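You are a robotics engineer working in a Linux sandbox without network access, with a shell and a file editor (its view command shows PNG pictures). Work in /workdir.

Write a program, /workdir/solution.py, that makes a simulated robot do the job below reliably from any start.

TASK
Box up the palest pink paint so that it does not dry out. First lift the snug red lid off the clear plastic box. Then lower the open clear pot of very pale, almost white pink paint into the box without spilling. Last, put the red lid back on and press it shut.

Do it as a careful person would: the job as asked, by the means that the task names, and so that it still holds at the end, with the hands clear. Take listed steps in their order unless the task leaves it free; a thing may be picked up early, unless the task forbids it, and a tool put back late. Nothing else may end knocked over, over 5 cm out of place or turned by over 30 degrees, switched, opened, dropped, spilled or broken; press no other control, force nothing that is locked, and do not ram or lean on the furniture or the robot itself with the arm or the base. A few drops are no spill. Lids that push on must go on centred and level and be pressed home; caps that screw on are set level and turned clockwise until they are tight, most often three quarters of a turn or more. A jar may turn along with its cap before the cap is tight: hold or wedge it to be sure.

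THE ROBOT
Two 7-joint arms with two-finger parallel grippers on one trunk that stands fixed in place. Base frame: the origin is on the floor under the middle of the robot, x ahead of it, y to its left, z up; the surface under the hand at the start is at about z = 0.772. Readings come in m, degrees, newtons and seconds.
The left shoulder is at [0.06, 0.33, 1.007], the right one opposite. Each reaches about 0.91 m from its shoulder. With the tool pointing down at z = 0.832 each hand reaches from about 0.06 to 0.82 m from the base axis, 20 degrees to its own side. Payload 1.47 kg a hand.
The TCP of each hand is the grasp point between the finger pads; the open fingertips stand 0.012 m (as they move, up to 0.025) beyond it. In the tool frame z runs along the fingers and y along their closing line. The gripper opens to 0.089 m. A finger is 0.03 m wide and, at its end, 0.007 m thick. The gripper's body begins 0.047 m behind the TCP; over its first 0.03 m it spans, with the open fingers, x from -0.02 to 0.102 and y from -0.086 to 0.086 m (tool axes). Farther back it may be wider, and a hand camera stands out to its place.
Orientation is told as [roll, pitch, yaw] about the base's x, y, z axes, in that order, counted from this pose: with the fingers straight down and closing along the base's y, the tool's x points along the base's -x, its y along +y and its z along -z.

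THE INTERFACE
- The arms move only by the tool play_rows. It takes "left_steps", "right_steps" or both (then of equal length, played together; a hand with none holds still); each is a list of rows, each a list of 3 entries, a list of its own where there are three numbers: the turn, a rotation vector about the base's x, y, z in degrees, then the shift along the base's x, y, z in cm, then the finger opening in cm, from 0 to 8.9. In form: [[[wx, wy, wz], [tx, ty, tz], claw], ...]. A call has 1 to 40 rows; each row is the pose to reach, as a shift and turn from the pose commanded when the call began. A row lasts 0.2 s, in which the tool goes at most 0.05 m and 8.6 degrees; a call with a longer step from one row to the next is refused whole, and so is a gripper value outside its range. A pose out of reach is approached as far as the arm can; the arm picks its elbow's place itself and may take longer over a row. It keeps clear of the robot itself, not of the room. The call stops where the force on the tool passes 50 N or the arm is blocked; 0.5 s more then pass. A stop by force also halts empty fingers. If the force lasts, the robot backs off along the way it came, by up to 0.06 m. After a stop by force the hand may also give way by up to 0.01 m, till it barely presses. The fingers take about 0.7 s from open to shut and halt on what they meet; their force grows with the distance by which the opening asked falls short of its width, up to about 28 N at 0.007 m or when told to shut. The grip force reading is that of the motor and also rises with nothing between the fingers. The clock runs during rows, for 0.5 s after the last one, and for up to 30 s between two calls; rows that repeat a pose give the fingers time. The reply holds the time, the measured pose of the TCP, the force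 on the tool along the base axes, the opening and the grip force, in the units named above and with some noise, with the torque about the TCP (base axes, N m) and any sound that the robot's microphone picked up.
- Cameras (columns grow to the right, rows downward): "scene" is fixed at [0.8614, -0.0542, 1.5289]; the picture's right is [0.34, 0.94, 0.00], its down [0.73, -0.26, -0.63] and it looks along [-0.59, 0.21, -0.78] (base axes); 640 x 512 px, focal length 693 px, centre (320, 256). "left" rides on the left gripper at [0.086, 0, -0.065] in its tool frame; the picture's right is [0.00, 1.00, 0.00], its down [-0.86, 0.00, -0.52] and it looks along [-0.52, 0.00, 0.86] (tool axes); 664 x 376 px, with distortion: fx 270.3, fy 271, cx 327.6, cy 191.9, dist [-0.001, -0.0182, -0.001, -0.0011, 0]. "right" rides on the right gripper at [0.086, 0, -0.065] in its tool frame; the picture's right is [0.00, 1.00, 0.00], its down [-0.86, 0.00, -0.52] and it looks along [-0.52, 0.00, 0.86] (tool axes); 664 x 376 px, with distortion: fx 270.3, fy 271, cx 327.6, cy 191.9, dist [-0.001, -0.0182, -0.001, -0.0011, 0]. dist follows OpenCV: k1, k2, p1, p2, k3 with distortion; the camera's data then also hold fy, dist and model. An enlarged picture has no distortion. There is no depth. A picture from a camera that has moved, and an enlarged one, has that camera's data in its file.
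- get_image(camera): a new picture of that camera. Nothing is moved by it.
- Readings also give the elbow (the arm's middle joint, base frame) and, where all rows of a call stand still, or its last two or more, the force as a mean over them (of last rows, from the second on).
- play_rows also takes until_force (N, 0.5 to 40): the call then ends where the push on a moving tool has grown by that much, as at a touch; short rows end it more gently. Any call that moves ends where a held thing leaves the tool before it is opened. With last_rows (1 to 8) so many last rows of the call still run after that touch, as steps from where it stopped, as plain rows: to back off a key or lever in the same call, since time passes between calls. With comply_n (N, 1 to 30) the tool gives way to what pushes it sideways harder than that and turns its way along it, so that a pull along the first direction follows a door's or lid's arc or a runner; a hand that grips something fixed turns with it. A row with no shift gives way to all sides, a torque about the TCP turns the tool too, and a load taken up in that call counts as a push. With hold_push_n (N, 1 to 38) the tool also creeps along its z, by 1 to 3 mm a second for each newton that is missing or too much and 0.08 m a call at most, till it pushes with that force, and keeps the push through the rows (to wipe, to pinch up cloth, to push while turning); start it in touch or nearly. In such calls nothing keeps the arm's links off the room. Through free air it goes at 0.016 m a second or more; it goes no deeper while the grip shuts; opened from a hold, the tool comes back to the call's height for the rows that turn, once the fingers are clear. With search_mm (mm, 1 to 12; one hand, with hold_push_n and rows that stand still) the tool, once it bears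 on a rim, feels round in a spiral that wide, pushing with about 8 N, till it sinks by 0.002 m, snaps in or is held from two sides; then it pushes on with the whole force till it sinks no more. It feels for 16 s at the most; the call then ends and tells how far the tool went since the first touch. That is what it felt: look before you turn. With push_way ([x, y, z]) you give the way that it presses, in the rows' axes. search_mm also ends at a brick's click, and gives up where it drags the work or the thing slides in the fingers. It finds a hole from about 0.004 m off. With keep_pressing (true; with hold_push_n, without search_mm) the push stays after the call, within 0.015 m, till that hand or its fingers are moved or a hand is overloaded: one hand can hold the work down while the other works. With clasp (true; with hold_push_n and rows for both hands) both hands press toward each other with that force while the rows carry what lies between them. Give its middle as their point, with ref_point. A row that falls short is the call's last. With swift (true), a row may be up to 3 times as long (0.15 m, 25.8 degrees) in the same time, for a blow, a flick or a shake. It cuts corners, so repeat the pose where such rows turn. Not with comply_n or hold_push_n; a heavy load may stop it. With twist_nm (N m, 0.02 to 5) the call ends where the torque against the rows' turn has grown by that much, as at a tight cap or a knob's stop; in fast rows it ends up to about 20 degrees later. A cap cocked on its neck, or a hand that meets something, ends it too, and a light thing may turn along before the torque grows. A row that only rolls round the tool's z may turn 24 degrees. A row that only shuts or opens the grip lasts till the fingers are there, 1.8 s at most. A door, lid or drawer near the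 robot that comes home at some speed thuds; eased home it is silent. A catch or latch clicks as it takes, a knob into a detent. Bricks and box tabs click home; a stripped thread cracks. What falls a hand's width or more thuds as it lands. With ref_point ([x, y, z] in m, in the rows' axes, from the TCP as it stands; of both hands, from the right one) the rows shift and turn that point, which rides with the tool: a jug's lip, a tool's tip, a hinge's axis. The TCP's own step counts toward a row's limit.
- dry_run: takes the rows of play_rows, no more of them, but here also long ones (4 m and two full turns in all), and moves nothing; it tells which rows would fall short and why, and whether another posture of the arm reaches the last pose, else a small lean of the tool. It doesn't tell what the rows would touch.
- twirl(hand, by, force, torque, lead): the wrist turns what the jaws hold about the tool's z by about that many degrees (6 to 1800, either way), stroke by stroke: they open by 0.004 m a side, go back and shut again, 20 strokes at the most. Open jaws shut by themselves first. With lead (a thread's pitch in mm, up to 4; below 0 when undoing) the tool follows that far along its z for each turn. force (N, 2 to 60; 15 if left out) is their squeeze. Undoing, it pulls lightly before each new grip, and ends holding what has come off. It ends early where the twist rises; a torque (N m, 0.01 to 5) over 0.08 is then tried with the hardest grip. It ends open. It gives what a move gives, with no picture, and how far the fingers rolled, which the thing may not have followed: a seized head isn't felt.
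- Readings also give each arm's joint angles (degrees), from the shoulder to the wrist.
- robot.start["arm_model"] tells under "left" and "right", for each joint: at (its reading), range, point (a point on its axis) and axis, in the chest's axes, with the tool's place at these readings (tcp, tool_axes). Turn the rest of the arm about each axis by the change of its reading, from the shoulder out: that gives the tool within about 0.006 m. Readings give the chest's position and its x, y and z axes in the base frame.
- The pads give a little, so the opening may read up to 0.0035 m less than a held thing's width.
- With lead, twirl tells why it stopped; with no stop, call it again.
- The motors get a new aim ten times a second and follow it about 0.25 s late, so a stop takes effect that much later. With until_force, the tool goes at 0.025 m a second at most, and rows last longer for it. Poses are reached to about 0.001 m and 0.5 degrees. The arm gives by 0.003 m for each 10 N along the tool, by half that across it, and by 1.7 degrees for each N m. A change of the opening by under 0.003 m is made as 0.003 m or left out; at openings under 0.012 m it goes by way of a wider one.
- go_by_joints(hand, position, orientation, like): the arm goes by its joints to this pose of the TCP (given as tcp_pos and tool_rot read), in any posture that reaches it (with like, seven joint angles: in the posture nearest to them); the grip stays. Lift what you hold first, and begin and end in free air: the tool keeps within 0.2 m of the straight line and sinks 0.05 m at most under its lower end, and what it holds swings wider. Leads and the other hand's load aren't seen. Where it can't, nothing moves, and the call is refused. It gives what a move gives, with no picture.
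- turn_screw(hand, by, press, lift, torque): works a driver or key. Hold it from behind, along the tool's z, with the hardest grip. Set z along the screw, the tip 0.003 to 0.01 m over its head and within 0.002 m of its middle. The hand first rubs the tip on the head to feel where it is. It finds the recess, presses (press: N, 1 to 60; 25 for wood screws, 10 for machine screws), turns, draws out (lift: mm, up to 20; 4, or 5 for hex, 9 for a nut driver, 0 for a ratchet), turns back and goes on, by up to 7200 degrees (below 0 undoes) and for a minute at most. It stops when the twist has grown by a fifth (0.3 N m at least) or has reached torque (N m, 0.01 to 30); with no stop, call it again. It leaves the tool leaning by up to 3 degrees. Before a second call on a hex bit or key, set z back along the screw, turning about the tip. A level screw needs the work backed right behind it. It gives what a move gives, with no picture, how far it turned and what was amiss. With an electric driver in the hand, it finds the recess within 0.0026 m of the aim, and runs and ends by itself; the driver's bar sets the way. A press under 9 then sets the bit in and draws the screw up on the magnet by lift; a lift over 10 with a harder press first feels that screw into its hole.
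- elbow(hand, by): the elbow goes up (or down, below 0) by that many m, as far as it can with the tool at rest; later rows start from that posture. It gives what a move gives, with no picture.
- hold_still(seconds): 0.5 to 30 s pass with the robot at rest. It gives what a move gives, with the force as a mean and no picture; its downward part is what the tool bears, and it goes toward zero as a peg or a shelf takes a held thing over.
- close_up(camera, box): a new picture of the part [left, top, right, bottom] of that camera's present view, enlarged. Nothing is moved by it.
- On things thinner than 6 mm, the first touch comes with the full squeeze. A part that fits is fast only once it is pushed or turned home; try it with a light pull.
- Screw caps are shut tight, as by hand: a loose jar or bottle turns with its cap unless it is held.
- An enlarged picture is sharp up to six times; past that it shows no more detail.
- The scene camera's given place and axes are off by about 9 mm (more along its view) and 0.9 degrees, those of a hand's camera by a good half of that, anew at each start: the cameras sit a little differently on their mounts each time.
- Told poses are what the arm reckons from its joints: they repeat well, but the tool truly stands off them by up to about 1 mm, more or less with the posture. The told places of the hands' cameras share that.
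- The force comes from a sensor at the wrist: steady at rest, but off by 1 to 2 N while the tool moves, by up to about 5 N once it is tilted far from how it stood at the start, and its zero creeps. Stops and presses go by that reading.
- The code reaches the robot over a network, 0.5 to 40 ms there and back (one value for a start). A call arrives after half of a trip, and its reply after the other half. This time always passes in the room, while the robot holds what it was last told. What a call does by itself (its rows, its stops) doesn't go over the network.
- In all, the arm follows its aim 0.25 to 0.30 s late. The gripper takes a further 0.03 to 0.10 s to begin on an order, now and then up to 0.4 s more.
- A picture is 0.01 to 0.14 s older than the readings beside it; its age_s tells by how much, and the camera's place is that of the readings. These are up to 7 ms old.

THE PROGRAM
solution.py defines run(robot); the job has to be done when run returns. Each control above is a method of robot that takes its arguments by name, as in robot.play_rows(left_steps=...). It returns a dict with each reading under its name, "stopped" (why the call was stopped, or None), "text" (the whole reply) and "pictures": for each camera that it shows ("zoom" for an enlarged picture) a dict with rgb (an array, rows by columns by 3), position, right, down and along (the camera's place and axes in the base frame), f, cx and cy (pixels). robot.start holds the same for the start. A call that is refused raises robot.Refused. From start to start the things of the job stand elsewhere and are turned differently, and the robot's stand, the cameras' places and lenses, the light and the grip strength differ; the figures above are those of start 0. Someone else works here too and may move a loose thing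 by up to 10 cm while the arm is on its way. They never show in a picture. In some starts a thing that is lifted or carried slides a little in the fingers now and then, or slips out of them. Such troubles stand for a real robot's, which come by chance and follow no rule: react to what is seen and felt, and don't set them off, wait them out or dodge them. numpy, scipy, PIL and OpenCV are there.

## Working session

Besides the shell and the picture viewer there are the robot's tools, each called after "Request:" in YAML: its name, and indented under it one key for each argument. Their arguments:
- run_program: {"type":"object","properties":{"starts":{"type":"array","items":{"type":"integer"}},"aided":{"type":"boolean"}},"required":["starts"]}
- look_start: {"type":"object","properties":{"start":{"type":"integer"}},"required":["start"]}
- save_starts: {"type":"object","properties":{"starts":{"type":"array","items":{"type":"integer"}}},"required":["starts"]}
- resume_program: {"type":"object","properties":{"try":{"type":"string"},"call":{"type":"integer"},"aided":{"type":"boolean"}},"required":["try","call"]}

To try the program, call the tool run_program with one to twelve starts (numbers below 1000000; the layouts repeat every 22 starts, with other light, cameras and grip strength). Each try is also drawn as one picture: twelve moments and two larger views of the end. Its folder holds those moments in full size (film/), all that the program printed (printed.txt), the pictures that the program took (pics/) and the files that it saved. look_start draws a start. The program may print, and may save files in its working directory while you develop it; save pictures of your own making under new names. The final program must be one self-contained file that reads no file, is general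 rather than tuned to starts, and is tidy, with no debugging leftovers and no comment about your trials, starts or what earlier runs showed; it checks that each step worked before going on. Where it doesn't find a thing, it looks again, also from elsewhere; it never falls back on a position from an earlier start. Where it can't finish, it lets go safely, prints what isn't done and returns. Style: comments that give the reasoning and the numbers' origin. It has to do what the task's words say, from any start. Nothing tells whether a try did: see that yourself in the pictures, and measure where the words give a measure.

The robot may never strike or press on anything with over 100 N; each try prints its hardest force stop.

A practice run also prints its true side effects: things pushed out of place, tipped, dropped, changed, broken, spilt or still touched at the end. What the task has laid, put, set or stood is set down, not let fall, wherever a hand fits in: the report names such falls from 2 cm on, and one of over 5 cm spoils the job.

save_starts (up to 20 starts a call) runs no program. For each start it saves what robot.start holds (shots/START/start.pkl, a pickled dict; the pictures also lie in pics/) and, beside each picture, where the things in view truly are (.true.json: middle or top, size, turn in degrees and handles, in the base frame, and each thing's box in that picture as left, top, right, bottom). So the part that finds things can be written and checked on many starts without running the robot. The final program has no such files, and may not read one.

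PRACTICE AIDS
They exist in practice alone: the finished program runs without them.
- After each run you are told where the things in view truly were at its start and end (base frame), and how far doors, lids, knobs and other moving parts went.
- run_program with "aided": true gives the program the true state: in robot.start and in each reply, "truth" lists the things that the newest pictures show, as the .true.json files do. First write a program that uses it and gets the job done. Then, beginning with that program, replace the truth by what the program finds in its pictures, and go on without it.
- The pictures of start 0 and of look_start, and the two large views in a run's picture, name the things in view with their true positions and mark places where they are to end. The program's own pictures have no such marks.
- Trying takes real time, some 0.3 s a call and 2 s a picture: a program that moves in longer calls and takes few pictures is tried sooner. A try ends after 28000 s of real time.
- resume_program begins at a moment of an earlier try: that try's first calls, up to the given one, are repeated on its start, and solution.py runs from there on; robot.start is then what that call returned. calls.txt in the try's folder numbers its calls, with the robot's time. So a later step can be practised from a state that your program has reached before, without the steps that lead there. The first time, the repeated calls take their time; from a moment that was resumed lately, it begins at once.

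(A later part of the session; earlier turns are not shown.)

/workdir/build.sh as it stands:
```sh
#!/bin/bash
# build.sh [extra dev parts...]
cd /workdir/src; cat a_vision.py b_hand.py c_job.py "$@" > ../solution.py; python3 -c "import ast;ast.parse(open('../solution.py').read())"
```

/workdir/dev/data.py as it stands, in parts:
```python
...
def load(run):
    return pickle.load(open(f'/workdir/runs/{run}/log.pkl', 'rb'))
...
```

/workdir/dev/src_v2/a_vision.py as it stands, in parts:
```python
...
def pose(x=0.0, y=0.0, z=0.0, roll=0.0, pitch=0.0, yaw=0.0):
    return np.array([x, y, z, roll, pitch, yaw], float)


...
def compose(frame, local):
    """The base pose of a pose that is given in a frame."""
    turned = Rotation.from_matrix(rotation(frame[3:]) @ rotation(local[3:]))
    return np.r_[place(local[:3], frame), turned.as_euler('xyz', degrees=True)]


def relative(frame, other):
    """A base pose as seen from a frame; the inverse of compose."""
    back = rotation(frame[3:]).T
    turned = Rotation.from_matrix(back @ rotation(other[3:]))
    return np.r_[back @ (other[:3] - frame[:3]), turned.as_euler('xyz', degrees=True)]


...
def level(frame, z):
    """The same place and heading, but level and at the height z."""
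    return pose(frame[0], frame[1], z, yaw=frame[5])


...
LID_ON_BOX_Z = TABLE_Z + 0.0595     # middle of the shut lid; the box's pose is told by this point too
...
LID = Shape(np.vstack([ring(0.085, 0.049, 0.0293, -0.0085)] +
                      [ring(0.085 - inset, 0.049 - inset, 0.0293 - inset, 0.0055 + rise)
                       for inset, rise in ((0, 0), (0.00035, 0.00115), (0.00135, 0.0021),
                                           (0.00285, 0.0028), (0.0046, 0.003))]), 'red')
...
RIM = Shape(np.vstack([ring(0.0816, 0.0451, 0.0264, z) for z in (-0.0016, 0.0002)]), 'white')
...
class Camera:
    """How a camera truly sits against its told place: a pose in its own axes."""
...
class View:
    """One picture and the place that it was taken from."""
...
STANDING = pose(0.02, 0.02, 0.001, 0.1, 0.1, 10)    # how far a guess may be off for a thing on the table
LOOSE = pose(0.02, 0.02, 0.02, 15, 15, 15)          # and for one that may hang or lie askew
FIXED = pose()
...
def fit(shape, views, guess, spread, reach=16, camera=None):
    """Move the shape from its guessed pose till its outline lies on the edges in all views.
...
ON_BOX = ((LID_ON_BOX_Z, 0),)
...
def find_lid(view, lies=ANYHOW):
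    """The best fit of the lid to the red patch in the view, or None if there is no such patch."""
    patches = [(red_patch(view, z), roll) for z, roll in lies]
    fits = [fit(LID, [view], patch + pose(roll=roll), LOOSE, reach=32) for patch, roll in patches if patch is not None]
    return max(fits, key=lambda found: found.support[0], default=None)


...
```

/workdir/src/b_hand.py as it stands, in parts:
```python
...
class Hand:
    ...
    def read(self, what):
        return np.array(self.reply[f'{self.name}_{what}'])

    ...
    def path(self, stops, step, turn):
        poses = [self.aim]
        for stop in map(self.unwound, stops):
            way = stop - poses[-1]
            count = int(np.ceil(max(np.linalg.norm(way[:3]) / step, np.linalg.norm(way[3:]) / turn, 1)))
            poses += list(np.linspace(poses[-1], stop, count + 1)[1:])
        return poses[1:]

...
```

```bash
cd /workdir && ./build.sh && cat > dev/r3.py <<'E'
import sys,glob,os,json,numpy as np
from PIL import Image
ns={}; exec(open('/workdir/src/a_vision.py').read(),ns); globals().update(ns)
np.set_printoptions(suppress=True,precision=2,linewidth=200)
def f(p): return '[' + ' '.join('%5.1f' % v for v in np.r_[np.array(p[:3]) * 1000, p[3:]]) + ']'
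run=sys.argv[1]; cams={'left':Camera(),'right':Camera(),'scene':Camera()}
P=[]
for p in sorted(glob.glob(f'/workdir/runs/{run}/pics/*.png'))[3:]:
    n,c=os.path.basename(p)[:-4].split('_'); d=json.load(open(p[:-4]+'.json')); d=d.get('camera',d) if 'position' not in d else d
    d['rgb']=np.array(Image.open(p).convert('RGB')); P.append((int(n),c,View(d,cams[c])))
for lo in (1,4):
    vs=[v for _,_,v in P[lo:lo+3]]; pl=[level(find_lid(v,ON_BOX).pose,LID_ON_BOX_Z) for v in vs]
    r=fit(LID,vs,np.median(pl,0),STANDING,reach=48,camera=vs[0].camera)
w,h=P[12],P[13]; box=fit(LID,[w[2]],level(r.pose,LID_ON_BOX_Z),STANDING,reach=32).pose
fit(LID,[h[2]],box,FIXED,reach=32,camera=h[2].camera); print(run,'worker',w[1],'box',f(box))
for k in range(14,len(P)):
    n,c,v=P[k]
    if c!=h[1]: continue
    rim=fit(RIM,[v],box,pose(0.005,0.005,0.001,0.3,0.3,3))
    if rim.support[0]>0.7: box=rim.pose; print(n,'RIM',f(box),rim.support); continue
    if P[k-1][0]!=n-2: continue
    vs=[P[k-1][2],v]
    best=max((fit(LID,vs,compose(box,pose(z=z)),LOOSE,reach=32) for z in (0.003,0.013,0.028)),key=lambda r:r.support.sum())
    one=[fit(LID,[x],best.pose,LOOSE) for x in vs]
    print(n,'both',f(relative(box,best.pose)),best.support,' worker',f(relative(box,one[0].pose)),one[0].support,' holder',f(relative(box,one[1].pose)),one[1].support)
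E
cat runs/059_start3320/pics/130_left.json | head -c 600; echo; for r in 059_start3320 059_start3314 058_start3306; do python3 dev/r3.py $r; done
```

```text
{"position": [0.4943, 0.0489, 0.9026], "right": [0.003, -1.0, -0.0026], "down": [-0.802, -0.0009, -0.5972], "along": [0.5972, 0.0039, -0.802], "f": 270.3, "cx": 327.6, "cy": 191.9, "fy": 271.0, "dist": [-0.001, -0.0182, -0.001, -0.0011, 0], "model": "radial", "age_s": 0.032}
059_start3320 worker right box [580.4  48.7 831.0  -0.0   0.1   0.1]
85 RIM [580.2  48.8 830.9  -0.1   0.0   0.0] [0.94]
107 RIM [580.1  48.7 830.9  -0.1   0.0   0.2] [1.]
130 both [ -1.4   0.3  28.2  -0.3  -0.1  -0.1] [0.75 0.63]  worker [ -0.5   0.4  28.1  -0.2   0.3  -0.0] [0.82]  holder [ -1.6  -0.2  28.3   0.3  -0.3  -0.1] [0.81]
135 both [ -1.4  -0.5  27.8  -0.0   0.2   0.5] [0.65 0.69]  worker [ -0.1  -0.3  27.8   0.1   0.7   0.4] [0.82]  holder [ -1.5  -0.9  27.9   0.5   0.0   0.4] [0.79]
146 both [ -1.3  -0.5  27.8  -0.1   0.2   0.5] [0.67 0.67]  worker [ -0.1  -0.3  27.8   0.1   0.7   0.4] [0.82]  holder [ -1.5  -1.0  27.9   0.5   0.1   0.4] [0.8]
151 both [ -1.1  -1.0  13.1   1.6  -0.1   0.6] [0.48 0.76]  worker [ -0.2  -0.4  13.4   1.0   0.0   0.1] [0.82]  holder [ -1.3  -1.3  13.2   1.9  -0.2   0.4] [0.79]
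157 both [ -1.0  -0.1  13.0  -0.1   0.2   0.0] [0.54 0.77]  worker [ -0.2   0.4  13.1  -0.5   0.4  -0.4] [0.82]  holder [ -1.2  -0.4  13.0   0.2   0.1  -0.1] [0.81]
162 both [ -1.1  -0.1  13.0  -0.1   0.2   0.1] [0.54 0.77]  worker [ -0.2   0.4  13.2  -0.5   0.4  -0.3] [0.81]  holder [ -1.2  -0.4  13.0   0.2   0.1  -0.1] [0.81]
167 both [ -1.0  -0.1  13.0  -0.1   0.2   0.1] [0.55 0.79]  worker [ -0.2   0.4  13.2  -0.5   0.4  -0.3] [0.81]  holder [ -1.1  -0.4  13.0   0.1   0.1  -0.1] [0.81]
175 both [ -1.2  -0.0   5.4  -0.1  -4.3   0.2] [0.83 0.94]  worker [ -0.4  -0.0   5.2  -0.4  -3.8   0.3] [0.93]  holder [ -1.3  -0.1   5.4   0.2  -4.3   0.2] [0.94]
214 both [ -1.0   0.5  26.5   3.7  -0.8  -0.1] [0.36 0.88]  worker [  0.1   0.5  27.2   3.1  -0.1  -0.1] [0.81]  holder [ -1.0   0.4  26.4   3.8  -0.7  -0.1] [0.88]
220 both [  0.8   0.5  27.2   0.0   0.1   0.1] [0.35 0.84]  worker [  1.6   0.5  27.7  -0.7   0.7   0.1] [0.8]  holder [  0.8   0.5  27.2   0.1   0.1   0.1] [0.84]
225 both [  0.7   0.6  12.2  -0.9   0.9   0.1] [0.61 0.56]  worker [  1.2   0.6  12.9  -0.6   0.7   0.0] [0.81]  holder [  0.4   0.2  11.8   0.1   0.6  -0.2] [0.8]
232 both [  1.4   1.3   7.3  -6.2   3.2  -0.2] [0.47 0.85]  worker [  1.9   1.3   8.2  -6.9   3.6  -0.3] [0.93]  holder [  1.1   1.5   7.3  -6.4   3.1  -0.1] [0.91]
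288 both [  0.4  -0.8  28.2  -0.5  -0.4  -0.4] [0.64 0.69]  worker [  0.9  -0.8  28.0   0.1   0.2  -0.4] [0.83]  holder [ -0.1  -1.6  28.2   0.4  -0.5  -0.4] [0.82]
293 both [ -0.5  -1.5  12.4   1.1   0.2   0.2] [0.67 0.8 ]  worker [  0.5  -1.2  12.8   0.5   0.4   0.0] [0.83]  holder [ -0.6  -1.6  12.4   1.2   0.2   0.2] [0.82]
301 both [ -0.1  -0.1   1.2   0.1   0.1   0.0] [0.85 0.96]  worker [  0.8  -0.1   1.3  -0.2   0.6   0.1] [0.89]  holder [ -0.1  -0.2   1.2   0.3  -0.0   0.0] [0.94]
059_start3314 worker right box [532.0  50.6 831.5  -0.0   0.0  -0.1]
85 RIM [531.6  51.2 831.5   0.0   0.0  -0.1] [0.96]
105 RIM [531.6  51.1 831.5  -0.0   0.0  -0.0] [0.98]
129 RIM [531.4  51.1 831.5  -0.1  -0.0  -0.0] [0.98]
155 both [ -0.0 -17.3  17.7  14.6   0.4   0.2] [0.49 0.37]  worker [  0.1 -18.4  28.1  -0.2   0.0  -0.6] [0.78]  holder [  0.6 -13.1  18.0   9.7   0.2  -0.2] [0.45]
160 both [ -1.2 -19.5  17.9  16.1  -0.4  -0.2] [0.55 0.31]  worker [  0.2 -19.9  27.9   0.3   0.2  -0.1] [0.76]  holder [ -1.0 -18.6  18.1  14.3   0.3   0.3] [0.34]
165 both [ -1.3 -18.8   0.4  20.2   0.6   0.7] [0.43 0.42]  worker [  0.4 -19.7  12.4   0.3   0.2  -0.0] [0.74]  holder [ -0.6 -16.5  -0.4  16.6   0.1   0.4] [0.47]
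173 both [  1.0 -20.0   5.5   0.2   4.3   0.3] [0.88 0.85]  worker [  1.4 -20.0   5.4   0.4   4.7   0.4] [0.89]  holder [  1.1 -19.8   5.5   0.1   4.3   0.3] [0.85]
197 both [ -0.6 -13.8   6.5 -10.0   0.0   0.0] [0.92 0.88]  worker [ -0.6 -13.7   6.2  -9.9   0.3   0.1] [0.93]  holder [ -0.5 -13.9   6.4  -9.8  -0.0   0.1] [0.92]
218 both [ -3.1 -20.2   8.9  10.6  -0.3   0.1] [0.48 0.38]  worker [ -0.9 -19.8  22.0  -8.6  -0.2  -0.1] [0.73]  holder [ -1.5 -16.8   8.9   5.5   0.2   0.6] [0.47]
224 both [ -5.2 -18.6  17.2  15.0  -0.3  -0.6] [0.57 0.26]  worker [ -1.2 -20.0  27.7   0.3   0.2  -0.2] [0.73]  holder [ -2.3 -22.0  20.1  12.5   3.8   4.3] [0.25]
229 both [ -3.1 -16.6  -1.1  18.2   0.0   0.4] [0.36 0.47]  worker [ -1.4 -19.3  11.9   0.2  -0.1   0.1] [0.73]  holder [ -1.6 -14.3  -1.8  14.8  -0.6  -0.1] [0.46]
236 both [ -1.8 -17.4   7.3  -6.3  -3.0   0.4] [0.92 0.97]  worker [ -1.6 -17.4   7.4  -6.2  -3.0   0.4] [0.92]  holder [ -1.8 -17.2   7.4  -6.6  -3.1   0.5] [0.98]
276 both [ -0.7 -13.8   6.4  -9.7  -0.0   0.1] [0.89 0.94]  worker [ -0.6 -13.8   6.1  -9.9   0.3   0.2] [0.92]  holder [ -0.7 -13.8   6.5  -9.7  -0.0   0.2] [0.92]
297 both [ -2.4 -19.9   8.6  10.6  -1.2  -1.5] [0.42 0.4 ]  worker [ -0.2 -21.1  22.6  -8.1   0.1  -0.2] [0.73]  holder [ -0.4 -16.6   9.9   4.0   0.2   0.2] [0.48]
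303 both [ -2.9 -20.0  18.0  14.1   0.6   0.6] [0.51 0.36]  worker [ -0.4 -20.8  27.5   0.4   0.6   0.3] [0.72]  holder [ -2.2 -19.7  17.9  13.8   0.6   0.4] [0.38]
308 both [ -3.9 -19.6   0.5  19.1   0.4   0.8] [0.46 0.43]  worker [ -0.9 -21.0  12.6   0.5  -0.0   0.2] [0.72]  holder [ -1.0 -16.3  -0.7  14.3  -0.6   0.0] [0.49]
315 both [ -0.1 -19.6   1.3  -0.0   0.0   0.0] [0.92 0.91]  worker [  0.2 -19.6   1.2   0.1   0.3   0.1] [0.93]  holder [ -0.2 -19.7   1.3   0.0   0.0   0.0] [0.92]
328 both [ -0.3 -19.8   0.1   0.5   0.0   0.0] [0.89 0.84]  worker [ -0.1 -19.9   0.3   0.2  -0.1   0.0] [0.89]  holder [ -0.5 -19.6   0.1   0.1  -0.0   0.1] [0.86]
058_start3306 worker left box [481.6 -50.4 832.0   0.0   0.1   0.0]
85 RIM [481.2 -50.8 832.0  -0.1   0.1   0.1] [0.97]
105 RIM [481.2 -50.9 831.9  -0.2   0.0   0.0] [0.96]
128 both [  0.7  -0.8  27.8   0.2  -0.3  -0.1] [0.76 0.68]  worker [  0.8  -0.8  27.3  -0.6   0.0  -0.1] [0.85]  holder [  0.3  -0.3  27.8  -0.3  -0.5  -0.1] [0.78]
133 both [ -0.6  -0.0  13.5  -0.4  -0.1  -0.1] [0.64 0.68]  worker [ -0.6  -0.1  13.4  -1.1   0.1  -0.0] [0.86]  holder [ -1.1   0.4  13.4  -0.9  -0.2  -0.0] [0.75]
141 both [ -1.1   0.3   5.2  -1.0  -3.3  -0.3] [0.91 0.98]  worker [ -1.2   0.2   5.1  -1.2  -3.2  -0.3] [0.92]  holder [ -1.1   0.5   5.2  -1.3  -3.3  -0.2] [0.99]
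180 both [ -0.1  -0.9  28.3   0.2  -0.5  -0.3] [0.61 0.71]  worker [  0.0  -1.0  28.1  -0.5  -0.1  -0.2] [0.81]  holder [ -0.1  -0.4  28.2  -0.2  -0.5  -0.2] [0.76]
186 both [  0.8  -0.2  28.4  -0.1  -0.1   0.1] [0.69 0.67]  worker [  0.9  -0.3  28.1  -0.8   0.2   0.3] [0.83]  holder [  0.8   0.4  28.4  -0.6  -0.2   0.2] [0.78]
191 both [  1.2  -0.2  13.1  -0.2  -0.1   0.1] [0.75 0.74]  worker [  1.4  -0.4  12.9  -0.6   0.1   0.2] [0.81]  holder [  1.1  -0.0  13.0  -0.4  -0.1   0.2] [0.77]
199 both [  1.7  -0.5   5.5   0.6   4.5   0.1] [0.85 0.97]  worker [  1.7  -0.6   5.2   0.0   4.8   0.2] [0.92]  holder [  1.6  -0.2   5.4   0.3   4.4   0.3] [1.]
220 both [  0.4  -1.0  28.4   1.1  -0.5  -0.2] [0.8  0.68]  worker [  0.5  -1.1  28.0   0.4  -0.3  -0.1] [0.83]  holder [  0.1  -0.6  28.5   0.7  -0.8  -0.1] [0.81]
225 both [ -0.0  -0.1  14.1  -0.2  -1.0  -0.2] [0.51 0.68]  worker [ -0.0  -0.2  14.2  -1.2  -0.6  -0.0] [0.82]  holder [ -0.3   0.5  13.9  -1.0  -0.8  -0.0] [0.75]
233 both [  0.0  -0.0   1.1   0.4   0.2  -0.4] [0.89 0.94]  worker [  0.2  -0.1   1.0   0.3   0.4  -0.4] [0.91]  holder [ -0.0   0.1   1.1   0.3   0.1  -0.3] [0.95]
245 both [ -0.0  -0.4   0.1   0.3   0.2  -0.3] [0.89 0.99]  worker [ -0.0  -0.5   0.3   0.5   0.2  -0.2] [0.89]  holder [ -0.1  -0.4   0.0   0.3   0.1  -0.4] [0.99]
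```

```bash
cd /workdir; md5sum solution.py dev/final_v3.py; wc -l solution.py src/*.py; cat build.sh; ls
```

```text
6112118fde56b51c5b30053914379470  solution.py
6112118fde56b51c5b30053914379470  dev/final_v3.py
   971 solution.py
   297 src/a_vision.py
   121 src/b_hand.py
   553 src/c_job.py
    22 src/x_askew.py
    15 src/x_b.py
    13 src/x_bias.py
    18 src/x_c.py
    23 src/x_drop.py
    10 src/x_exp.py
    55 src/x_move.py
     4 src/x_res.py
    16 src/x_slide.py
    18 src/x_step.py
    71 src/z_dev.py
  2207 total
#!/bin/bash
# build.sh [extra dev parts...]
cd /workdir/src; cat a_vision.py b_hand.py c_job.py "$@" > ../solution.py; python3 -c "import ast;ast.parse(open('../solution.py').read())"
build.sh
crop.py
dev
last.sh
mk.sh
mont.py
pics
runs
shots
solution.py
src
start0
summ.py
tile.py
```

```bash
cd /workdir; cat src/c_job.py
```

```text
# ------------------------------------------------------------------------------------- the job

class Unfinished(Exception):
    """A step failed for good."""


# The holder's poses in the box's frame. It comes in 22 degrees above the level, which keeps its body
# off the table, and takes the side walls 27 mm above the table, below the lid's skirt.
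HOLD_HIGH = pose(-0.120, 0, 0.0885, pitch=68, yaw=180)
HOLD_NEAR = pose(-0.112, 0, -0.0135, pitch=68, yaw=180)
HOLD = pose(-0.060, 0, -0.0325, pitch=68, yaw=180)
HOLD_POSTURE = [57, -5, 6, 150, -97, 57, 140]   # elbow out and wrist bent, so that it can go straight in

# The lid is wider than the jaws open, so the worker pinches its raised border (12 mm wide, 4 mm high)
# on a long side. Nearly shut fingers end 25.5 mm beyond the TCP; the lid's sunken top is at 4.5 mm.
BORDER_Y = 0.043
FINGERS_ON_LID_Z = 0.030
ASTRIDE = 2.4               # cm: leaves 6 mm on either side of the border
LID_LIFT = 0.024            # the lid's far flap reaches 19 mm below the box's rim
PARK_Y = 0.135              # leaves 4 cm between lid and box, room for a finger
CARRY_Z = LID_ON_BOX_Z + LID_LIFT + FINGERS_ON_LID_Z

POT_GRIP_Z = TABLE_Z + 0.033    # above the pot's centre of gravity, below its lip
# The pot can slide 41 mm down before its lip leaves the fingertips, and hang 7 mm lower still if it tilts.
# Carried this high, it passes over the box's 61 mm rim even then.
POT_CARRY_Z = POT_GRIP_Z + 0.11


class Job:
    def __init__(self, robot):
        self.robot = robot
        self.hands = [Hand(robot, 'left'), Hand(robot, 'right')]
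        self.worker, self.holder = self.hands
        self.box = self.lid = self.pot = self.box_at_first = None
        self.held_at = None     # while the box is held: the pose in which the holder gripped it
        self.lid_is_shut = True

    # Finding things

    def scene(self):
        return View(self.robot.get_image(camera='scene')['pictures']['scene'], Camera())

    def overviews(self):
        """Ever more pictures of the table; the waiting arms may hide it from the scene camera."""
        yield self.scene()
        for y in (0.1, 0.25):
            for hand in self.hands:
                view = hand.look_at(pose(0.55, hand.side * y, 0.92), yaw=0, pitch=0)
                hand.stand_aside()
                yield view

    def spot_box(self):
        """Get both arms out of the way and find the lid roughly. Other red things don't fit its outline."""
        for hand in sorted(self.hands, key=lambda hand: -hand.side * hand.aim[1]):
            hand.stand_aside()
        for view in self.overviews():
            found = find_lid(view, ON_BOX)
            if found and found.support[0] > 0.7:
                self.lid = level(found.pose, LID_ON_BOX_Z)
                return
        raise Unfinished('no red lid is to be seen')

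    def calibrate(self, hand):
        """See the shut lid from three sides, which tells its place and the camera's mount error apart."""
        for _ in range(3):
            views, places = [], []
            for yaw, pitch, aside in ((0, 0, 0.05), (90, 0, 0), (180, 20, 0)):
                views.append(hand.look_at(self.lid, hand.side * yaw, pitch, hand.side * aside))
                found = find_lid(views[-1], ON_BOX)
                if found:
                    self.lid = level(found.pose, LID_ON_BOX_Z)
                    places.append(self.lid)
            if places:
                found = fit(LID, views, np.median(places, 0), STANDING, reach=48, camera=hand.camera)
                if found.support.min() > 0.6:
                    self.lid = found.pose
                    return views
            hand.camera.error = pose()      # the views disagree: the box may have been moved meanwhile
        raise Unfinished(f'the {hand.name} camera gives no steady sight of the lid')

    def survey(self):
        """Find lid and pot, and make the hand that is nearer to the pot the worker."""
        self.spot_box()
        views = []
        for hand in self.hands:
            views += self.calibrate(hand)
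            hand.stand_aside()
        self.box_at_first = self.lid
        self.pot = find_paint(views, self.lid, 0.5, witnesses=2)
        for hand in self.hands:
            if self.pot is None:
                self.pot = self.search_pot(hand, self.lid + pose(0.05, hand.side * 0.15), 0.4)
                hand.stand_aside()
        if self.pot is None:
            raise Unfinished('no pot of almost white paint is to be seen')
        if self.pot[1] < 0:
            self.holder, self.worker = self.hands

    def search_pot(self, hand, near, within):
        """Look round a place from more and more sides and from higher up, till two views agree on the pot."""
        views = []
        for yaw, pitch, rise in ((60, 0, 0.03), (120, 15, 0.03), (180, 20, 0.08), (0, 0, 0.1)):
            views.append(hand.look_at(pose(near[0], near[1], PAINT_Z + rise), hand.side * yaw, pitch))
            found = find_paint(views, near, within, witnesses=2)
            if found is not None:
                return found
        return None

    def locate_lid(self, hand):
        """Look down on where the lid was last seen, and follow it up if it lies elsewhere."""
        beside = iter((0.12, -0.24, 0.12))
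        for aside in (0, 0, 0.04, -0.04, 0.02, -0.02):      # glare lies elsewhere in each view
            aimed = level(self.lid, max(self.lid[2], 0.81))
            found = find_lid(hand.look_at(aimed, aside=aside)) or find_lid(self.scene())
            if found is None:
                self.lid = aimed + pose(y=next(beside, 0))
                continue
            self.lid = found.pose
            self.lid[2] = np.clip(self.lid[2], LID_ON_TABLE_Z - 0.005, LID_ON_BOX_Z + 0.04)
            if found.support[0] > 0.65 and apart(self.lid, aimed) < 0.03 and max(found.doubt[:3]) < 0.001:
                return
        raise Unfinished('the lid is lost from sight')

    def lid_still_there(self, hand):
        """Refine the lid's pose from a new picture; False if it no longer lies where it did."""
        if self.lid_is_shut:
            found = fit(LID, [hand.look()], level(self.lid, LID_ON_BOX_Z), STANDING)
        else:
            found = fit(LID, [hand.look()], self.lid, LOOSE)
        if found.support[0] < 0.6 or apart(found.pose, self.lid) > 0.006:
            return False
        self.lid = found.pose
        return True

    def measure_box(self):
        """Refine the open box's pose from its rim in the holder's picture."""
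        found = fit(RIM, [self.holder.look()], self.box, pose(0.005, 0.005, 0.001, 0.3, 0.3, 3))
        if found.support[0] > 0.7:
            self.box = found.pose

    # Holding the box

    def hold_box(self):
        """Grip the shut box by its near end, checking at each stop that it still stands there."""
        holder = self.holder
        for _ in range(4):
            self.locate_lid(holder)
            self.lid = level(self.lid, LID_ON_BOX_Z)
            holder.swing(at_height(compose(self.lid, HOLD_HIGH), 1.0), HOLD_POSTURE)
            if all(holder.go(compose(self.lid, stop)) and self.lid_still_there(holder)
                   for stop in (HOLD_HIGH, HOLD_NEAR)):
                if self.grip_box(self.lid) and self.lid_still_there(holder):
                    self.box = self.lid
                    return
                self.release_box()
            holder.stand_aside()
        raise Unfinished('the box could not be gripped')

    def grip_box(self, box):
        """Go in from close by and shut the fingers. True if they have the box, which is 79 mm wide there."""
        holder = self.holder
        arrived = holder.go(compose(box, HOLD_NEAR), compose(box, HOLD), step=0.01, until_force=4)
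        self.held_at = holder.aim
        return arrived and abs(holder.grip(SHUT) - 0.079) < 0.005

    def release_box(self):
        """Open the holder and draw it back the way it came."""
        holder = self.holder
        holder.grip(OPEN)
        holder.go(*[compose(holder.aim, relative(HOLD, stop)) for stop in (HOLD_NEAR, HOLD_HIGH)], step=0.02)
        self.held_at = None

    def make_room(self):
        """Slide the box away from a lid that lies so near that no finger fits between them."""
        side = self.worker.side
        gap = -side * relative(self.box, compose(self.lid, pose(y=side * BORDER_Y)))[1]
        missing = PARK_Y - BORDER_Y - gap
        if self.held_at is not None and gap > 0 and missing > 0.01:
            self.holder.go(self.holder.aim + pose(y=side * missing), step=0.008)
            self.box = self.box + pose(y=side * missing)
            self.measure_box()

    def tie_cameras(self):
        """Make the holder's camera agree with the worker's on the shut lid.

        Each arm has its own error of about a millimetre, as much as the lid has play on the box.
        From here on all poses are the worker's, and the holder's camera is a fixed one among them.
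        """
        worker = self.worker
        views = [worker.look_at(self.lid)]
        # Nearly the pose in which the lid will be brought back, and it shows the whole lid.
        worker.go(compose(self.lid, pose(0, worker.side * BORDER_Y, 0.07, yaw=180)), opening=ASTRIDE)
        views += [worker.look(), self.holder.look()]
        found = fit(LID, views[1:2], level(self.lid, LID_ON_BOX_Z), STANDING, reach=32)
        tied = fit(LID, views[2:], found.pose, FIXED, reach=32, camera=self.holder.camera)
        if min(found.support[0], tied.support[0]) < 0.5:
            raise Unfinished('the two hand cameras disagree about the lid')
        self.box = self.lid = found.pose
        pot = find_paint(views, self.pot, 0.13)
        self.pot = self.pot if pot is None else pot

    # Moving the lid

    def lid_lies_on_table(self):
        return self.lid[2] < LID_ON_TABLE_Z + 0.008

    def lid_leans(self):
        """Askew on the rim, the lid slants by up to 15 degrees; with one side on the table, by about 45."""
        return tilt(self.lid) > 15

    def has_lid(self):
        """The border is 12 mm wide, and 21 mm across its diagonal."""
        return self.worker.opening == SHUT and 0.007 < self.worker.width() < 0.023

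    def drop_grip(self):
        """Open the fingers just off the lid's border and draw them up."""
        self.worker.grip(ASTRIDE - 0.2)
        self.worker.shift(0.03, step=0.015)

    def over_border(self, along, side):
        """The tool's pose astride a long side of the lid, that far from its middle."""
        edge = compose(self.lid, pose(along, side * BORDER_Y))
        if self.lid_leans():
            # Upright fingers take the high edge across its diagonal, 6 mm deep, and partly right it as they shut.
            return level(edge, edge[2] + 0.021) + pose(yaw=180)
        # On the rim, the lid's high side may rock down at a touch; slanting fingers would then shut above it.
        if side * edge[3] > 0:
            edge[3] = 0
        return compose(edge, pose(z=FINGERS_ON_LID_Z, yaw=180))

    def pinch_lid(self):
        """Take the lid by its border from wherever it lies. False if that failed and it must be found anew."""
        worker = self.worker
        offset = relative(self.box, self.lid)[1]
        side = worker.side
        if self.lid_leans():
            side = np.sign(self.lid[3])
        elif self.lid_lies_on_table():
            self.make_room()
        elif abs(offset) > 0.005:
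            side = -np.sign(offset)     # the other side overhangs the box and would tip at a touch
        # A loose lid hangs best from its middle; a shut one is pulled nearer to the holder, for less leverage.
        for along in (-0.03,) if self.lid_is_shut else (0.0, -0.025, -0.045):
            if worker.reaches(self.over_border(along, side) + pose(z=0.075)):
                break
        else:
            self.fetch_lid()
            return False
        hover = self.over_border(along, side) + pose(z=0.05)
        if not (worker.travel(hover, opening=ASTRIDE + 0.8 * self.lid_leans()) and self.lid_still_there(worker)):
            return False
        grip = self.over_border(along, side)
        worker.go(grip + pose(z=0.009))
        # The fingers feel for the lid's top. A leaning lid would give way, and one on the rim rocks down by 11 mm.
        if self.lid_leans():
            worker.touch(grip, 2.2)
        elif not worker.touch(grip - pose(z=0.014), 2.2):
            return False
        worker.pinch()
        if not self.has_lid():
            self.drop_grip()
            return False
        if tilt(relative(self.lid, grip)) > 4:      # the pinch has turned the lid square to the fingers
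            self.lid = compose(worker.aim, relative(pose(along, side * BORDER_Y, FINGERS_ON_LID_Z, yaw=180), pose()))
        return True

    def pull_lid_off(self):
        """Pull the pinched lid straight up while the holder presses the box down with 12 N. True if it came off."""
        worker, holder = self.worker, self.holder
        standing, box_width = holder.aim, holder.width()
        idle = holder.read('ft_force')[2]
        holder.shift(-0.004, step=0.002, rest=1)
        holder.shift(-0.0005 * np.clip(12 - (holder.read('ft_force')[2] - idle), 0, 10), step=0.002, rest=1)
        worker.shift(LID_LIFT, step=0.003)
        self.lid = self.lid + pose(z=LID_LIFT)
        popped = worker.heard('pop')
        holder.go(standing)
        if abs(holder.width() - box_width) > 0.003:
            raise Unfinished('the box slid in the holding hand')
        self.lid_is_shut = not (popped or (self.has_lid() and worker.read('ft_force')[2] > -4))
        return not self.lid_is_shut

    def parking_place(self, grip):
        """Beside the box: on the lid's side if it is off already, else in reach, clear of the pot and off the edge."""
        def drawback(spot):
            # The lid's half size and the pot's radius add up to 119 x 83 mm; the fingers want 60 mm more.
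            clearance = np.linalg.norm(np.maximum(abs(relative(spot, self.pot)[:2]) - [0.119, 0.083], 0))
            tool = at_height(compose(spot, grip), CARRY_Z)
            beyond_reach = apart(tool, self.worker.drawn_in(tool))
            return clearance < 0.005, max(0.06 - clearance, 0) + beyond_reach + 0.2 * apart(spot, self.box_at_first)
        spots = [compose(level(self.box, LID_ON_TABLE_Z), pose(y=y)) for y in (PARK_Y, -PARK_Y)]
        # As far ahead as the box first stood, there is table under it. Its far flap lifts that end by 3.3 degrees.
        spots = [compose(spot, pose(self.box_at_first[0] - spot[0], pitch=-3.3)) for spot in spots]
        if abs(relative(self.box, self.lid)[1]) > 0.055:
            return min(spots, key=lambda spot: apart(spot, self.lid))
        return min(spots, key=drawback)

    def park_lid(self):
        """Lay the pinched lid beside the box; a push of 5 N lays a slightly drooping one flat."""
        worker = self.worker
        grip = relative(self.lid, worker.aim)
        spot = self.parking_place(grip)
        down = compose(spot, grip)
        if worker.width() > 0.018:
            # Held across the diagonal, it lands on its low edge and lies down 3 cm toward the fingers.
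            down[1] -= 0.03 * np.sign(grip[1])
        if self.has_lid():
            worker.go(at_height(worker.aim, CARRY_Z), at_height(down, CARRY_Z), step=0.025)
        if self.has_lid():
            self.lid = spot
        for rise in (0.015, -0.006):    # in two steps, lest fingers that have lost the lid come down on it
            if not self.has_lid() or worker.touch(at_height(worker.aim, down[2] + rise), 5, step=0.004):
                break
        self.drop_grip()

    def fetch_lid(self):
        """Have the holder leave the box for a moment and bring back a lid that is beyond the worker's reach."""
        worker, holder = self.worker, self.holder
        if self.lid_is_shut or self.held_at is None:
            raise Unfinished('the lid lies out of reach')
        worker.stand_aside()
        self.release_box()
        holder.stand_aside()
        self.worker, self.holder = holder, worker
        self.locate_lid(holder)
        if self.pinch_lid():
            self.park_lid()
        holder.stand_aside()
        self.worker, self.holder = worker, holder
        holder.swing(at_height(compose(self.box, HOLD_HIGH), 1.0), HOLD_POSTURE)
        holder.go(compose(self.box, HOLD_HIGH), compose(self.box, HOLD_NEAR), opening=OPEN)
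        if not self.grip_box(self.box):
            self.release_box()
            raise Unfinished('the open box could not be gripped again')
        self.measure_box()

    def take_lid_off(self):
        """Pull the lid off and lay it down, taking it anew if it slips, till it is seen lying on the table."""
        for _ in range(7):
            if self.pinch_lid():
                if not self.lid_is_shut or self.pull_lid_off():
                    self.park_lid()
                else:
                    self.drop_grip()
            self.locate_lid(self.worker)
            self.lid_is_shut &= apart(self.lid, self.box) < 0.005 and self.lid[2] < self.box[2] + 0.006
            if self.lid_lies_on_table():
                self.measure_box()
                return
        raise Unfinished('the lid would not come off the box')

    def align_lid(self, grip, height):
        """Bring the held lid level and centred to that height over its seat; it may have slid in the pinch.

        Takes and gives the tool's pose in the lid's frame.
        """
        worker = self.worker
        target = compose(self.box, pose(z=height))
        for _ in range(4):
            worker.go(compose(target, grip), step=0.025)
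            if not self.has_lid():
                break
            found = fit(LID, [worker.look(), self.holder.look()], target, LOOSE, reach=32)
            seen_grip = relative(found.pose, worker.measured())
            if found.support.max() < 0.3 or tilt(seen_grip) > 20:    # the fingers hide up to half of the outline
                break
            grip = seen_grip
            # The arm itself misses its aim by up to 1 mm and half a degree.
            error = relative(target, found.pose)
            if max(abs(error[:2])) < 0.001 and abs(error[2]) < 0.002 and tilt(error) < 1.5 and abs(error[5]) < 0.7:
                break
        return grip

    def lay_lid_on(self):
        """One go at carrying the pinched lid to the box and laying it into its seat."""
        worker = self.worker
        grip = relative(self.lid, worker.aim)
        worker.go(at_height(worker.aim, CARRY_Z), step=0.025)
        # First all clear, then with the skirt 3 mm over the rim.
        for height in (LID_LIFT + 0.004, 0.013):
            if self.has_lid():
                grip = self.align_lid(grip, height)
        if self.has_lid():
            # Until it is pressed, the lid rests 2 mm above its seat.
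            self.lid = compose(self.box, pose(z=0.004))
            worker.touch(compose(self.lid, grip), 3, step=0.003)
        self.drop_grip()

    def lid_lies_in_seat(self):
        """With its skirt round the rim the lid lies level and 2 mm high; on top of the rim, 5 mm or more."""
        found = fit(LID, [self.worker.look(), self.holder.look()], compose(self.box, pose(z=0.002)), LOOSE)
        error = relative(self.box, found.pose)
        if found.support.max() < 0.6 or max(abs(error[:2])) > 0.003:
            return False
        self.lid = found.pose
        if tilt(error) > 1.8:
            # Its high side has caught on the rim, so the next go aims further that way, by the lid's play of 1 mm.
            uphill = -rotation(error[3:])[:2, 2]
            self.box = compose(self.box, pose(*(0.001 * uphill / np.linalg.norm(uphill))))
            return False
        return error[2] < 0.0038

    def press_lid(self):
        """Press on the middle with the shut fingertips, harder and harder, till the lid snaps home."""
        worker = self.worker
        middle = compose(self.box, pose(z=FINGERS_ON_LID_Z, yaw=180))
        worker.go(middle + pose(z=0.025), opening=SHUT, rest=3)
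        worker.go(middle + pose(z=0.009))
        idle = worker.read('ft_force')[2]
        snapped = False
        if worker.touch(middle - pose(z=0.006), 2.5):
            # Arm, box and lid give by 0.65 mm a newton; the robot itself stops at 50 N.
            for _ in range(12):
                room = 46 - (worker.read('ft_force')[2] - idle)
                if snapped or room < 2:
                    break
                worker.shift(-0.0005 * min(room, 10), step=0.002, rest=1)
                snapped = worker.heard('snap')
        worker.go(middle + pose(z=0.04), step=0.01)
        found = fit(LID, [worker.look(), self.holder.look()], self.box, LOOSE)
        self.lid = found.pose
        self.lid_is_shut = snapped or (found.support.max() > 0.6 and relative(self.box, self.lid)[2] < 0.0008)

    def put_lid_on(self):
        """Lay the lid on till it lies in its seat, and only then press it; a leaning one is laid flat first."""
        self.measure_box()
        for _ in range(10):
            self.locate_lid(self.worker)
            leaned = self.lid_leans()
            if not self.pinch_lid():
                continue
            if leaned:
                self.park_lid()
                continue
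            self.lay_lid_on()
            if self.lid_lies_in_seat():
                self.press_lid()
                if self.lid_is_shut:
                    return
        raise Unfinished('the lid would not snap shut')

    # Moving the pot

    def grip_pot(self, dazzled):
        """Grip the pot from above, with the fingers passing along the box. False if it must be found anew."""
        worker = self.worker
        beside = relative(self.box, self.pot)
        yaw = self.box[5] + (worker.side * 90 if abs(beside[1]) > 0.09 and beside[0] < 0.13 else 180)

        def over_pot(z):
            return pose(self.pot[0], self.pot[1], z, pitch=pitch, yaw=yaw)

        # A tool that leans back toward the robot reaches farther.
        for pitch in (0, 15, 28):
            if worker.reaches(over_pot(CLEAR_Z + 0.01), over_pot(POT_GRIP_Z)):
                break
        # The second look is with the fingertips 3 cm over the pot, as late as can be.
        for z, move in ((CLEAR_Z + 0.01, worker.travel), (POT_GRIP_Z + 0.065, worker.go)):
            if not move(over_pot(z), opening=OPEN):
                return False
            seen = find_paint([worker.look()], self.pot, 0.006)
            if seen is not None:
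                self.pot = seen
            elif not dazzled:
                return False
        if worker.go(over_pot(POT_GRIP_Z + 0.04), over_pot(POT_GRIP_Z), step=0.01, until_force=4):
            worker.grip(SHUT)
            if self.has_pot():
                return True
        worker.grip(OPEN)
        return False

    def has_pot(self):
        return self.worker.opening == SHUT and 0.055 < self.worker.width() < 0.072     # it tapers from 68 mm

    def set_pot_down(self):
        """Lower the pot till it stands. False if it meets nothing, or something as high as the box's rim.

        A pot that has slid in the fingers lands early. But one that only rubs a wall feels the same,
        so an early touch counts only if the pot then sinks no further.
        """
        worker = self.worker
        for _ in range(8):
            before = worker.aim[2]
            touched = worker.touch(at_height(worker.aim, POT_GRIP_Z - 0.008), 3, step=0.006)
            early = worker.aim[2] - POT_GRIP_Z      # 4 mm on the box's floor, and 60 mm or more on its rim
            if not (touched and self.has_pot()) or early > 0.055:
                break
            if early < 0.012 or before - worker.aim[2] < 0.002:
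                return True
        return False

    def lower_pot_in(self):
        """Carry the gripped pot upright and slowly over the rim. True if it was felt to land on the box's floor."""
        worker = self.worker
        lifted = at_height(worker.aim, POT_CARRY_Z)
        # The fingers go along the box, where they have room, and 12 mm away from the holder.
        spot = compose(self.box, pose(0.012))
        above = pose(*spot[:2], POT_CARRY_Z, pitch=lifted[4], yaw=spot[5] + worker.side * 90)
        landed = worker.go(lifted, above, step=0.012, turn=4.5) and self.set_pot_down()
        if self.has_pot() and not landed:   # caught on something: back to where it stood
            worker.go(at_height(worker.aim, POT_CARRY_Z), lifted, step=0.012, turn=4.5)
            self.set_pot_down()
        worker.grip(8.2)
        worker.shift(0.06, step=0.02)
        return landed

    def put_pot_in(self):
        """Go on till the pot is felt to land in the box or is seen there, and search for it if it has moved."""
        worker = self.worker
        dazzled = False
        for _ in range(6):
            landed = self.grip_pot(dazzled) and self.lower_pot_in()
            worker.go(worker.drawn_in(at_height(worker.aim, 0.96)))
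            if landed or find_paint([worker.look(), self.holder.look()], self.box, 0.04, PAINT_Z + 0.004) is not None:
                return
            found = self.search_pot(worker, self.pot, 0.25)
            if found is None:
                raise Unfinished('the pot is not to be seen standing upright')
            # If it stands where it did, only glare can have hidden it from straight above.
            dazzled = apart(found, self.pot) < 0.005
            self.pot = found
        raise Unfinished('the pot could not be put into the box')

    # The end

    def let_go(self):
        """Set down what the worker may still hold, and take both hands away."""
        worker = self.worker
        if self.has_lid() or self.has_pot():
            worker.touch(at_height(worker.aim, POT_GRIP_Z - 0.005), 2.5, step=0.004)
            worker.grip(min(OPEN, 100 * worker.width() + 1.2))
        worker.stand_aside()
        if self.held_at is not None:
            self.holder.go(self.held_at, step=0.008)    # takes the box back, if it was slid aside
            self.release_box()


def run(robot):
    job = Job(robot)
    steps = [('find the box and the pot', job.survey), ('hold the box', job.hold_box),
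             ('find the lid with the other hand', job.tie_cameras), ('lift the lid off', job.take_lid_off),
             ('lower the pot into the box', job.put_pot_in), ('put the lid on and press it shut', job.put_lid_on)]
    try:
        while steps:
            steps[0][1]()
            steps.pop(0)
        print('Done: the pot is in the box and the lid is shut.')
    except (Unfinished, robot.Refused) as reason:
        print(f'Stopped: {reason}. Not done: {"; ".join(name for name, _ in steps)}.')
    job.let_go()
```

```bash
cd /workdir; cat src/b_hand.py
```

```text
# -------------------------------------------------------------------------------------- moving

OPEN, SHUT = 8.9, 0.0       # finger openings in cm
CLEAR_Z = 0.92              # with the TCP this high, the fingertips pass over everything on the table


class Hand:
    """One arm with its gripper and camera."""

    def __init__(self, robot, name):
        self.robot, self.name = robot, name
        self.side = 1 if name == 'left' else -1
        self.camera = Camera()
        self.opening = OPEN
        self.reply = robot.start
        # Rows count from the pose last commanded, so that is tracked; the measured one lags by a millimetre.
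        self.aim = self.measured()

    def read(self, what):
        return np.array(self.reply[f'{self.name}_{what}'])

    def measured(self):
        return self.unwound(np.r_[self.read('tcp_pos'), self.read('tool_rot')])

    def width(self):
        return float(self.read('gripper_width'))

    def heard(self, sound):
        return sound in str(self.reply.get('heard', ''))

    def unwound(self, target):
        """The pose with its yaw in the one turn that the wrist can make: -50 to 310 degrees to its own side."""
        return np.r_[target[:5], self.side * ((self.side * target[5] + 50) % 360 - 50)]

    def path(self, stops, step, turn):
        poses = [self.aim]
        for stop in map(self.unwound, stops):
            way = stop - poses[-1]
            count = int(np.ceil(max(np.linalg.norm(way[:3]) / step, np.linalg.norm(way[3:]) / turn, 1)))
            poses += list(np.linspace(poses[-1], stop, count + 1)[1:])
        return poses[1:]

    def rows(self, poses):
        back = rotation(self.aim[3:]).T
        return {f'{self.name}_steps': [
            [Rotation.from_matrix(rotation(row[3:]) @ back).as_rotvec(degrees=True).tolist(),
             (100 * (row[:3] - self.aim[:3])).tolist(), self.opening] for row in poses]}

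    def go(self, *stops, opening=None, step=0.04, turn=7.5, rest=0, **options):
        """Move through the poses by step m and turn degrees a row (0.05 and 8.6 at most). False if cut short."""
        self.opening = self.opening if opening is None else opening
        poses = self.path(stops, step, turn)
        poses += poses[-1:] * rest
        # A call's rotation vectors must stay under half a turn, which 23 rows do.
        for part in np.array_split(poses, np.ceil(len(poses) / 23)):
            self.reply = self.robot.play_rows(**self.rows(part), **options)
            if self.reply['stopped'] or any('out of reach' in key for key in self.reply):
                self.aim = self.measured()
                return False
            self.aim = part[-1]
        return True

    def shift(self, rise, **options):
        return self.go(self.aim + pose(z=rise), **options)

    def drawn_in(self, target):
        """The pose, moved toward the shoulder if its wrist would be over 0.71 m from it, the arm's stretch."""
        shoulder = [0.06, self.side * 0.33, 1.007]
        wrist = place(np.array([0, 0, 0.26]), target) - shoulder     # by the arm's model, 0.26 m behind the TCP
        excess = 1 - np.sqrt(0.71 ** 2 - wrist[2] ** 2) / np.hypot(*wrist[:2])
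        return target - pose(*(wrist[:2] * max(excess, 0)))

    def travel(self, target, **options):
        """Go up, across and down, clear of the things on the table."""
        z = max(CLEAR_Z, min(self.aim[2], target[2]))
        corners = [self.drawn_in(at_height(end, z)) for end in (self.aim, target) if end[2] < z - 0.005]
        return self.go(*corners, target, **options)

    def touch(self, target, force, step=0.002):
        """Creep toward the pose till something pushes back; the sensor errs by up to 2 N. False if nothing does."""
        return not self.go(target, step=step, until_force=force) and 'force' in (self.reply['stopped'] or '')

    def grip(self, opening):
        self.go(self.aim, opening=opening, rest=1)
        return self.width()

    def pinch(self):
        """Shut by 3.5 mm at a time, so that a slanting edge between the fingers is not wedged aside with a jolt."""
        for opening in np.arange(self.opening - 0.35, 0.9, -0.35):
            self.grip(float(opening))
        return self.grip(SHUT)

    def reaches(self, *stops):
        return 'every row is in reach' in self.robot.dry_run(**self.rows(self.path(stops, 0.3, 45)))

    def swing(self, target, posture):
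        """Go to a high pose by the joints, to arrive near that posture. The tool may sag by 0.05 m on the way."""
        if self.aim[2] < 0.98:
            self.go(self.drawn_in(at_height(self.aim, 1.0)))
        try:
            self.reply = self.robot.go_by_joints(hand=self.name, position=target[:3].tolist(),
                                                 orientation=target[3:].tolist(), like=posture)
            self.aim = self.measured()
        except self.robot.Refused:
            self.go(target)

    def stand_aside(self):
        """Wait high on the hand's own side, with every joint far from its ends."""
        self.swing(pose(0.5, self.side * 0.36, 1.05, yaw=self.side * 90), [20, 10, -20, 100, 5, 70, -90])

    def look(self):
        """Take a picture at rest: it is older than its readings, and a move leaves the arm swaying by up to 2 mm."""
        self.reply = self.robot.hold_still(seconds=0.5)
        return View(self.robot.get_image(camera=self.name)['pictures'][self.name], self.camera)

    def look_at(self, thing, yaw=180, pitch=15, aside=0.0):
        """Look from 0.17 m above, where a thing of the lid's size lies between fingers and picture's edge."""
        self.travel(self.drawn_in(compose(pose(*thing[:3], pitch=pitch, yaw=yaw), pose(-0.02, aside, 0.17))))
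        return self.look()
```

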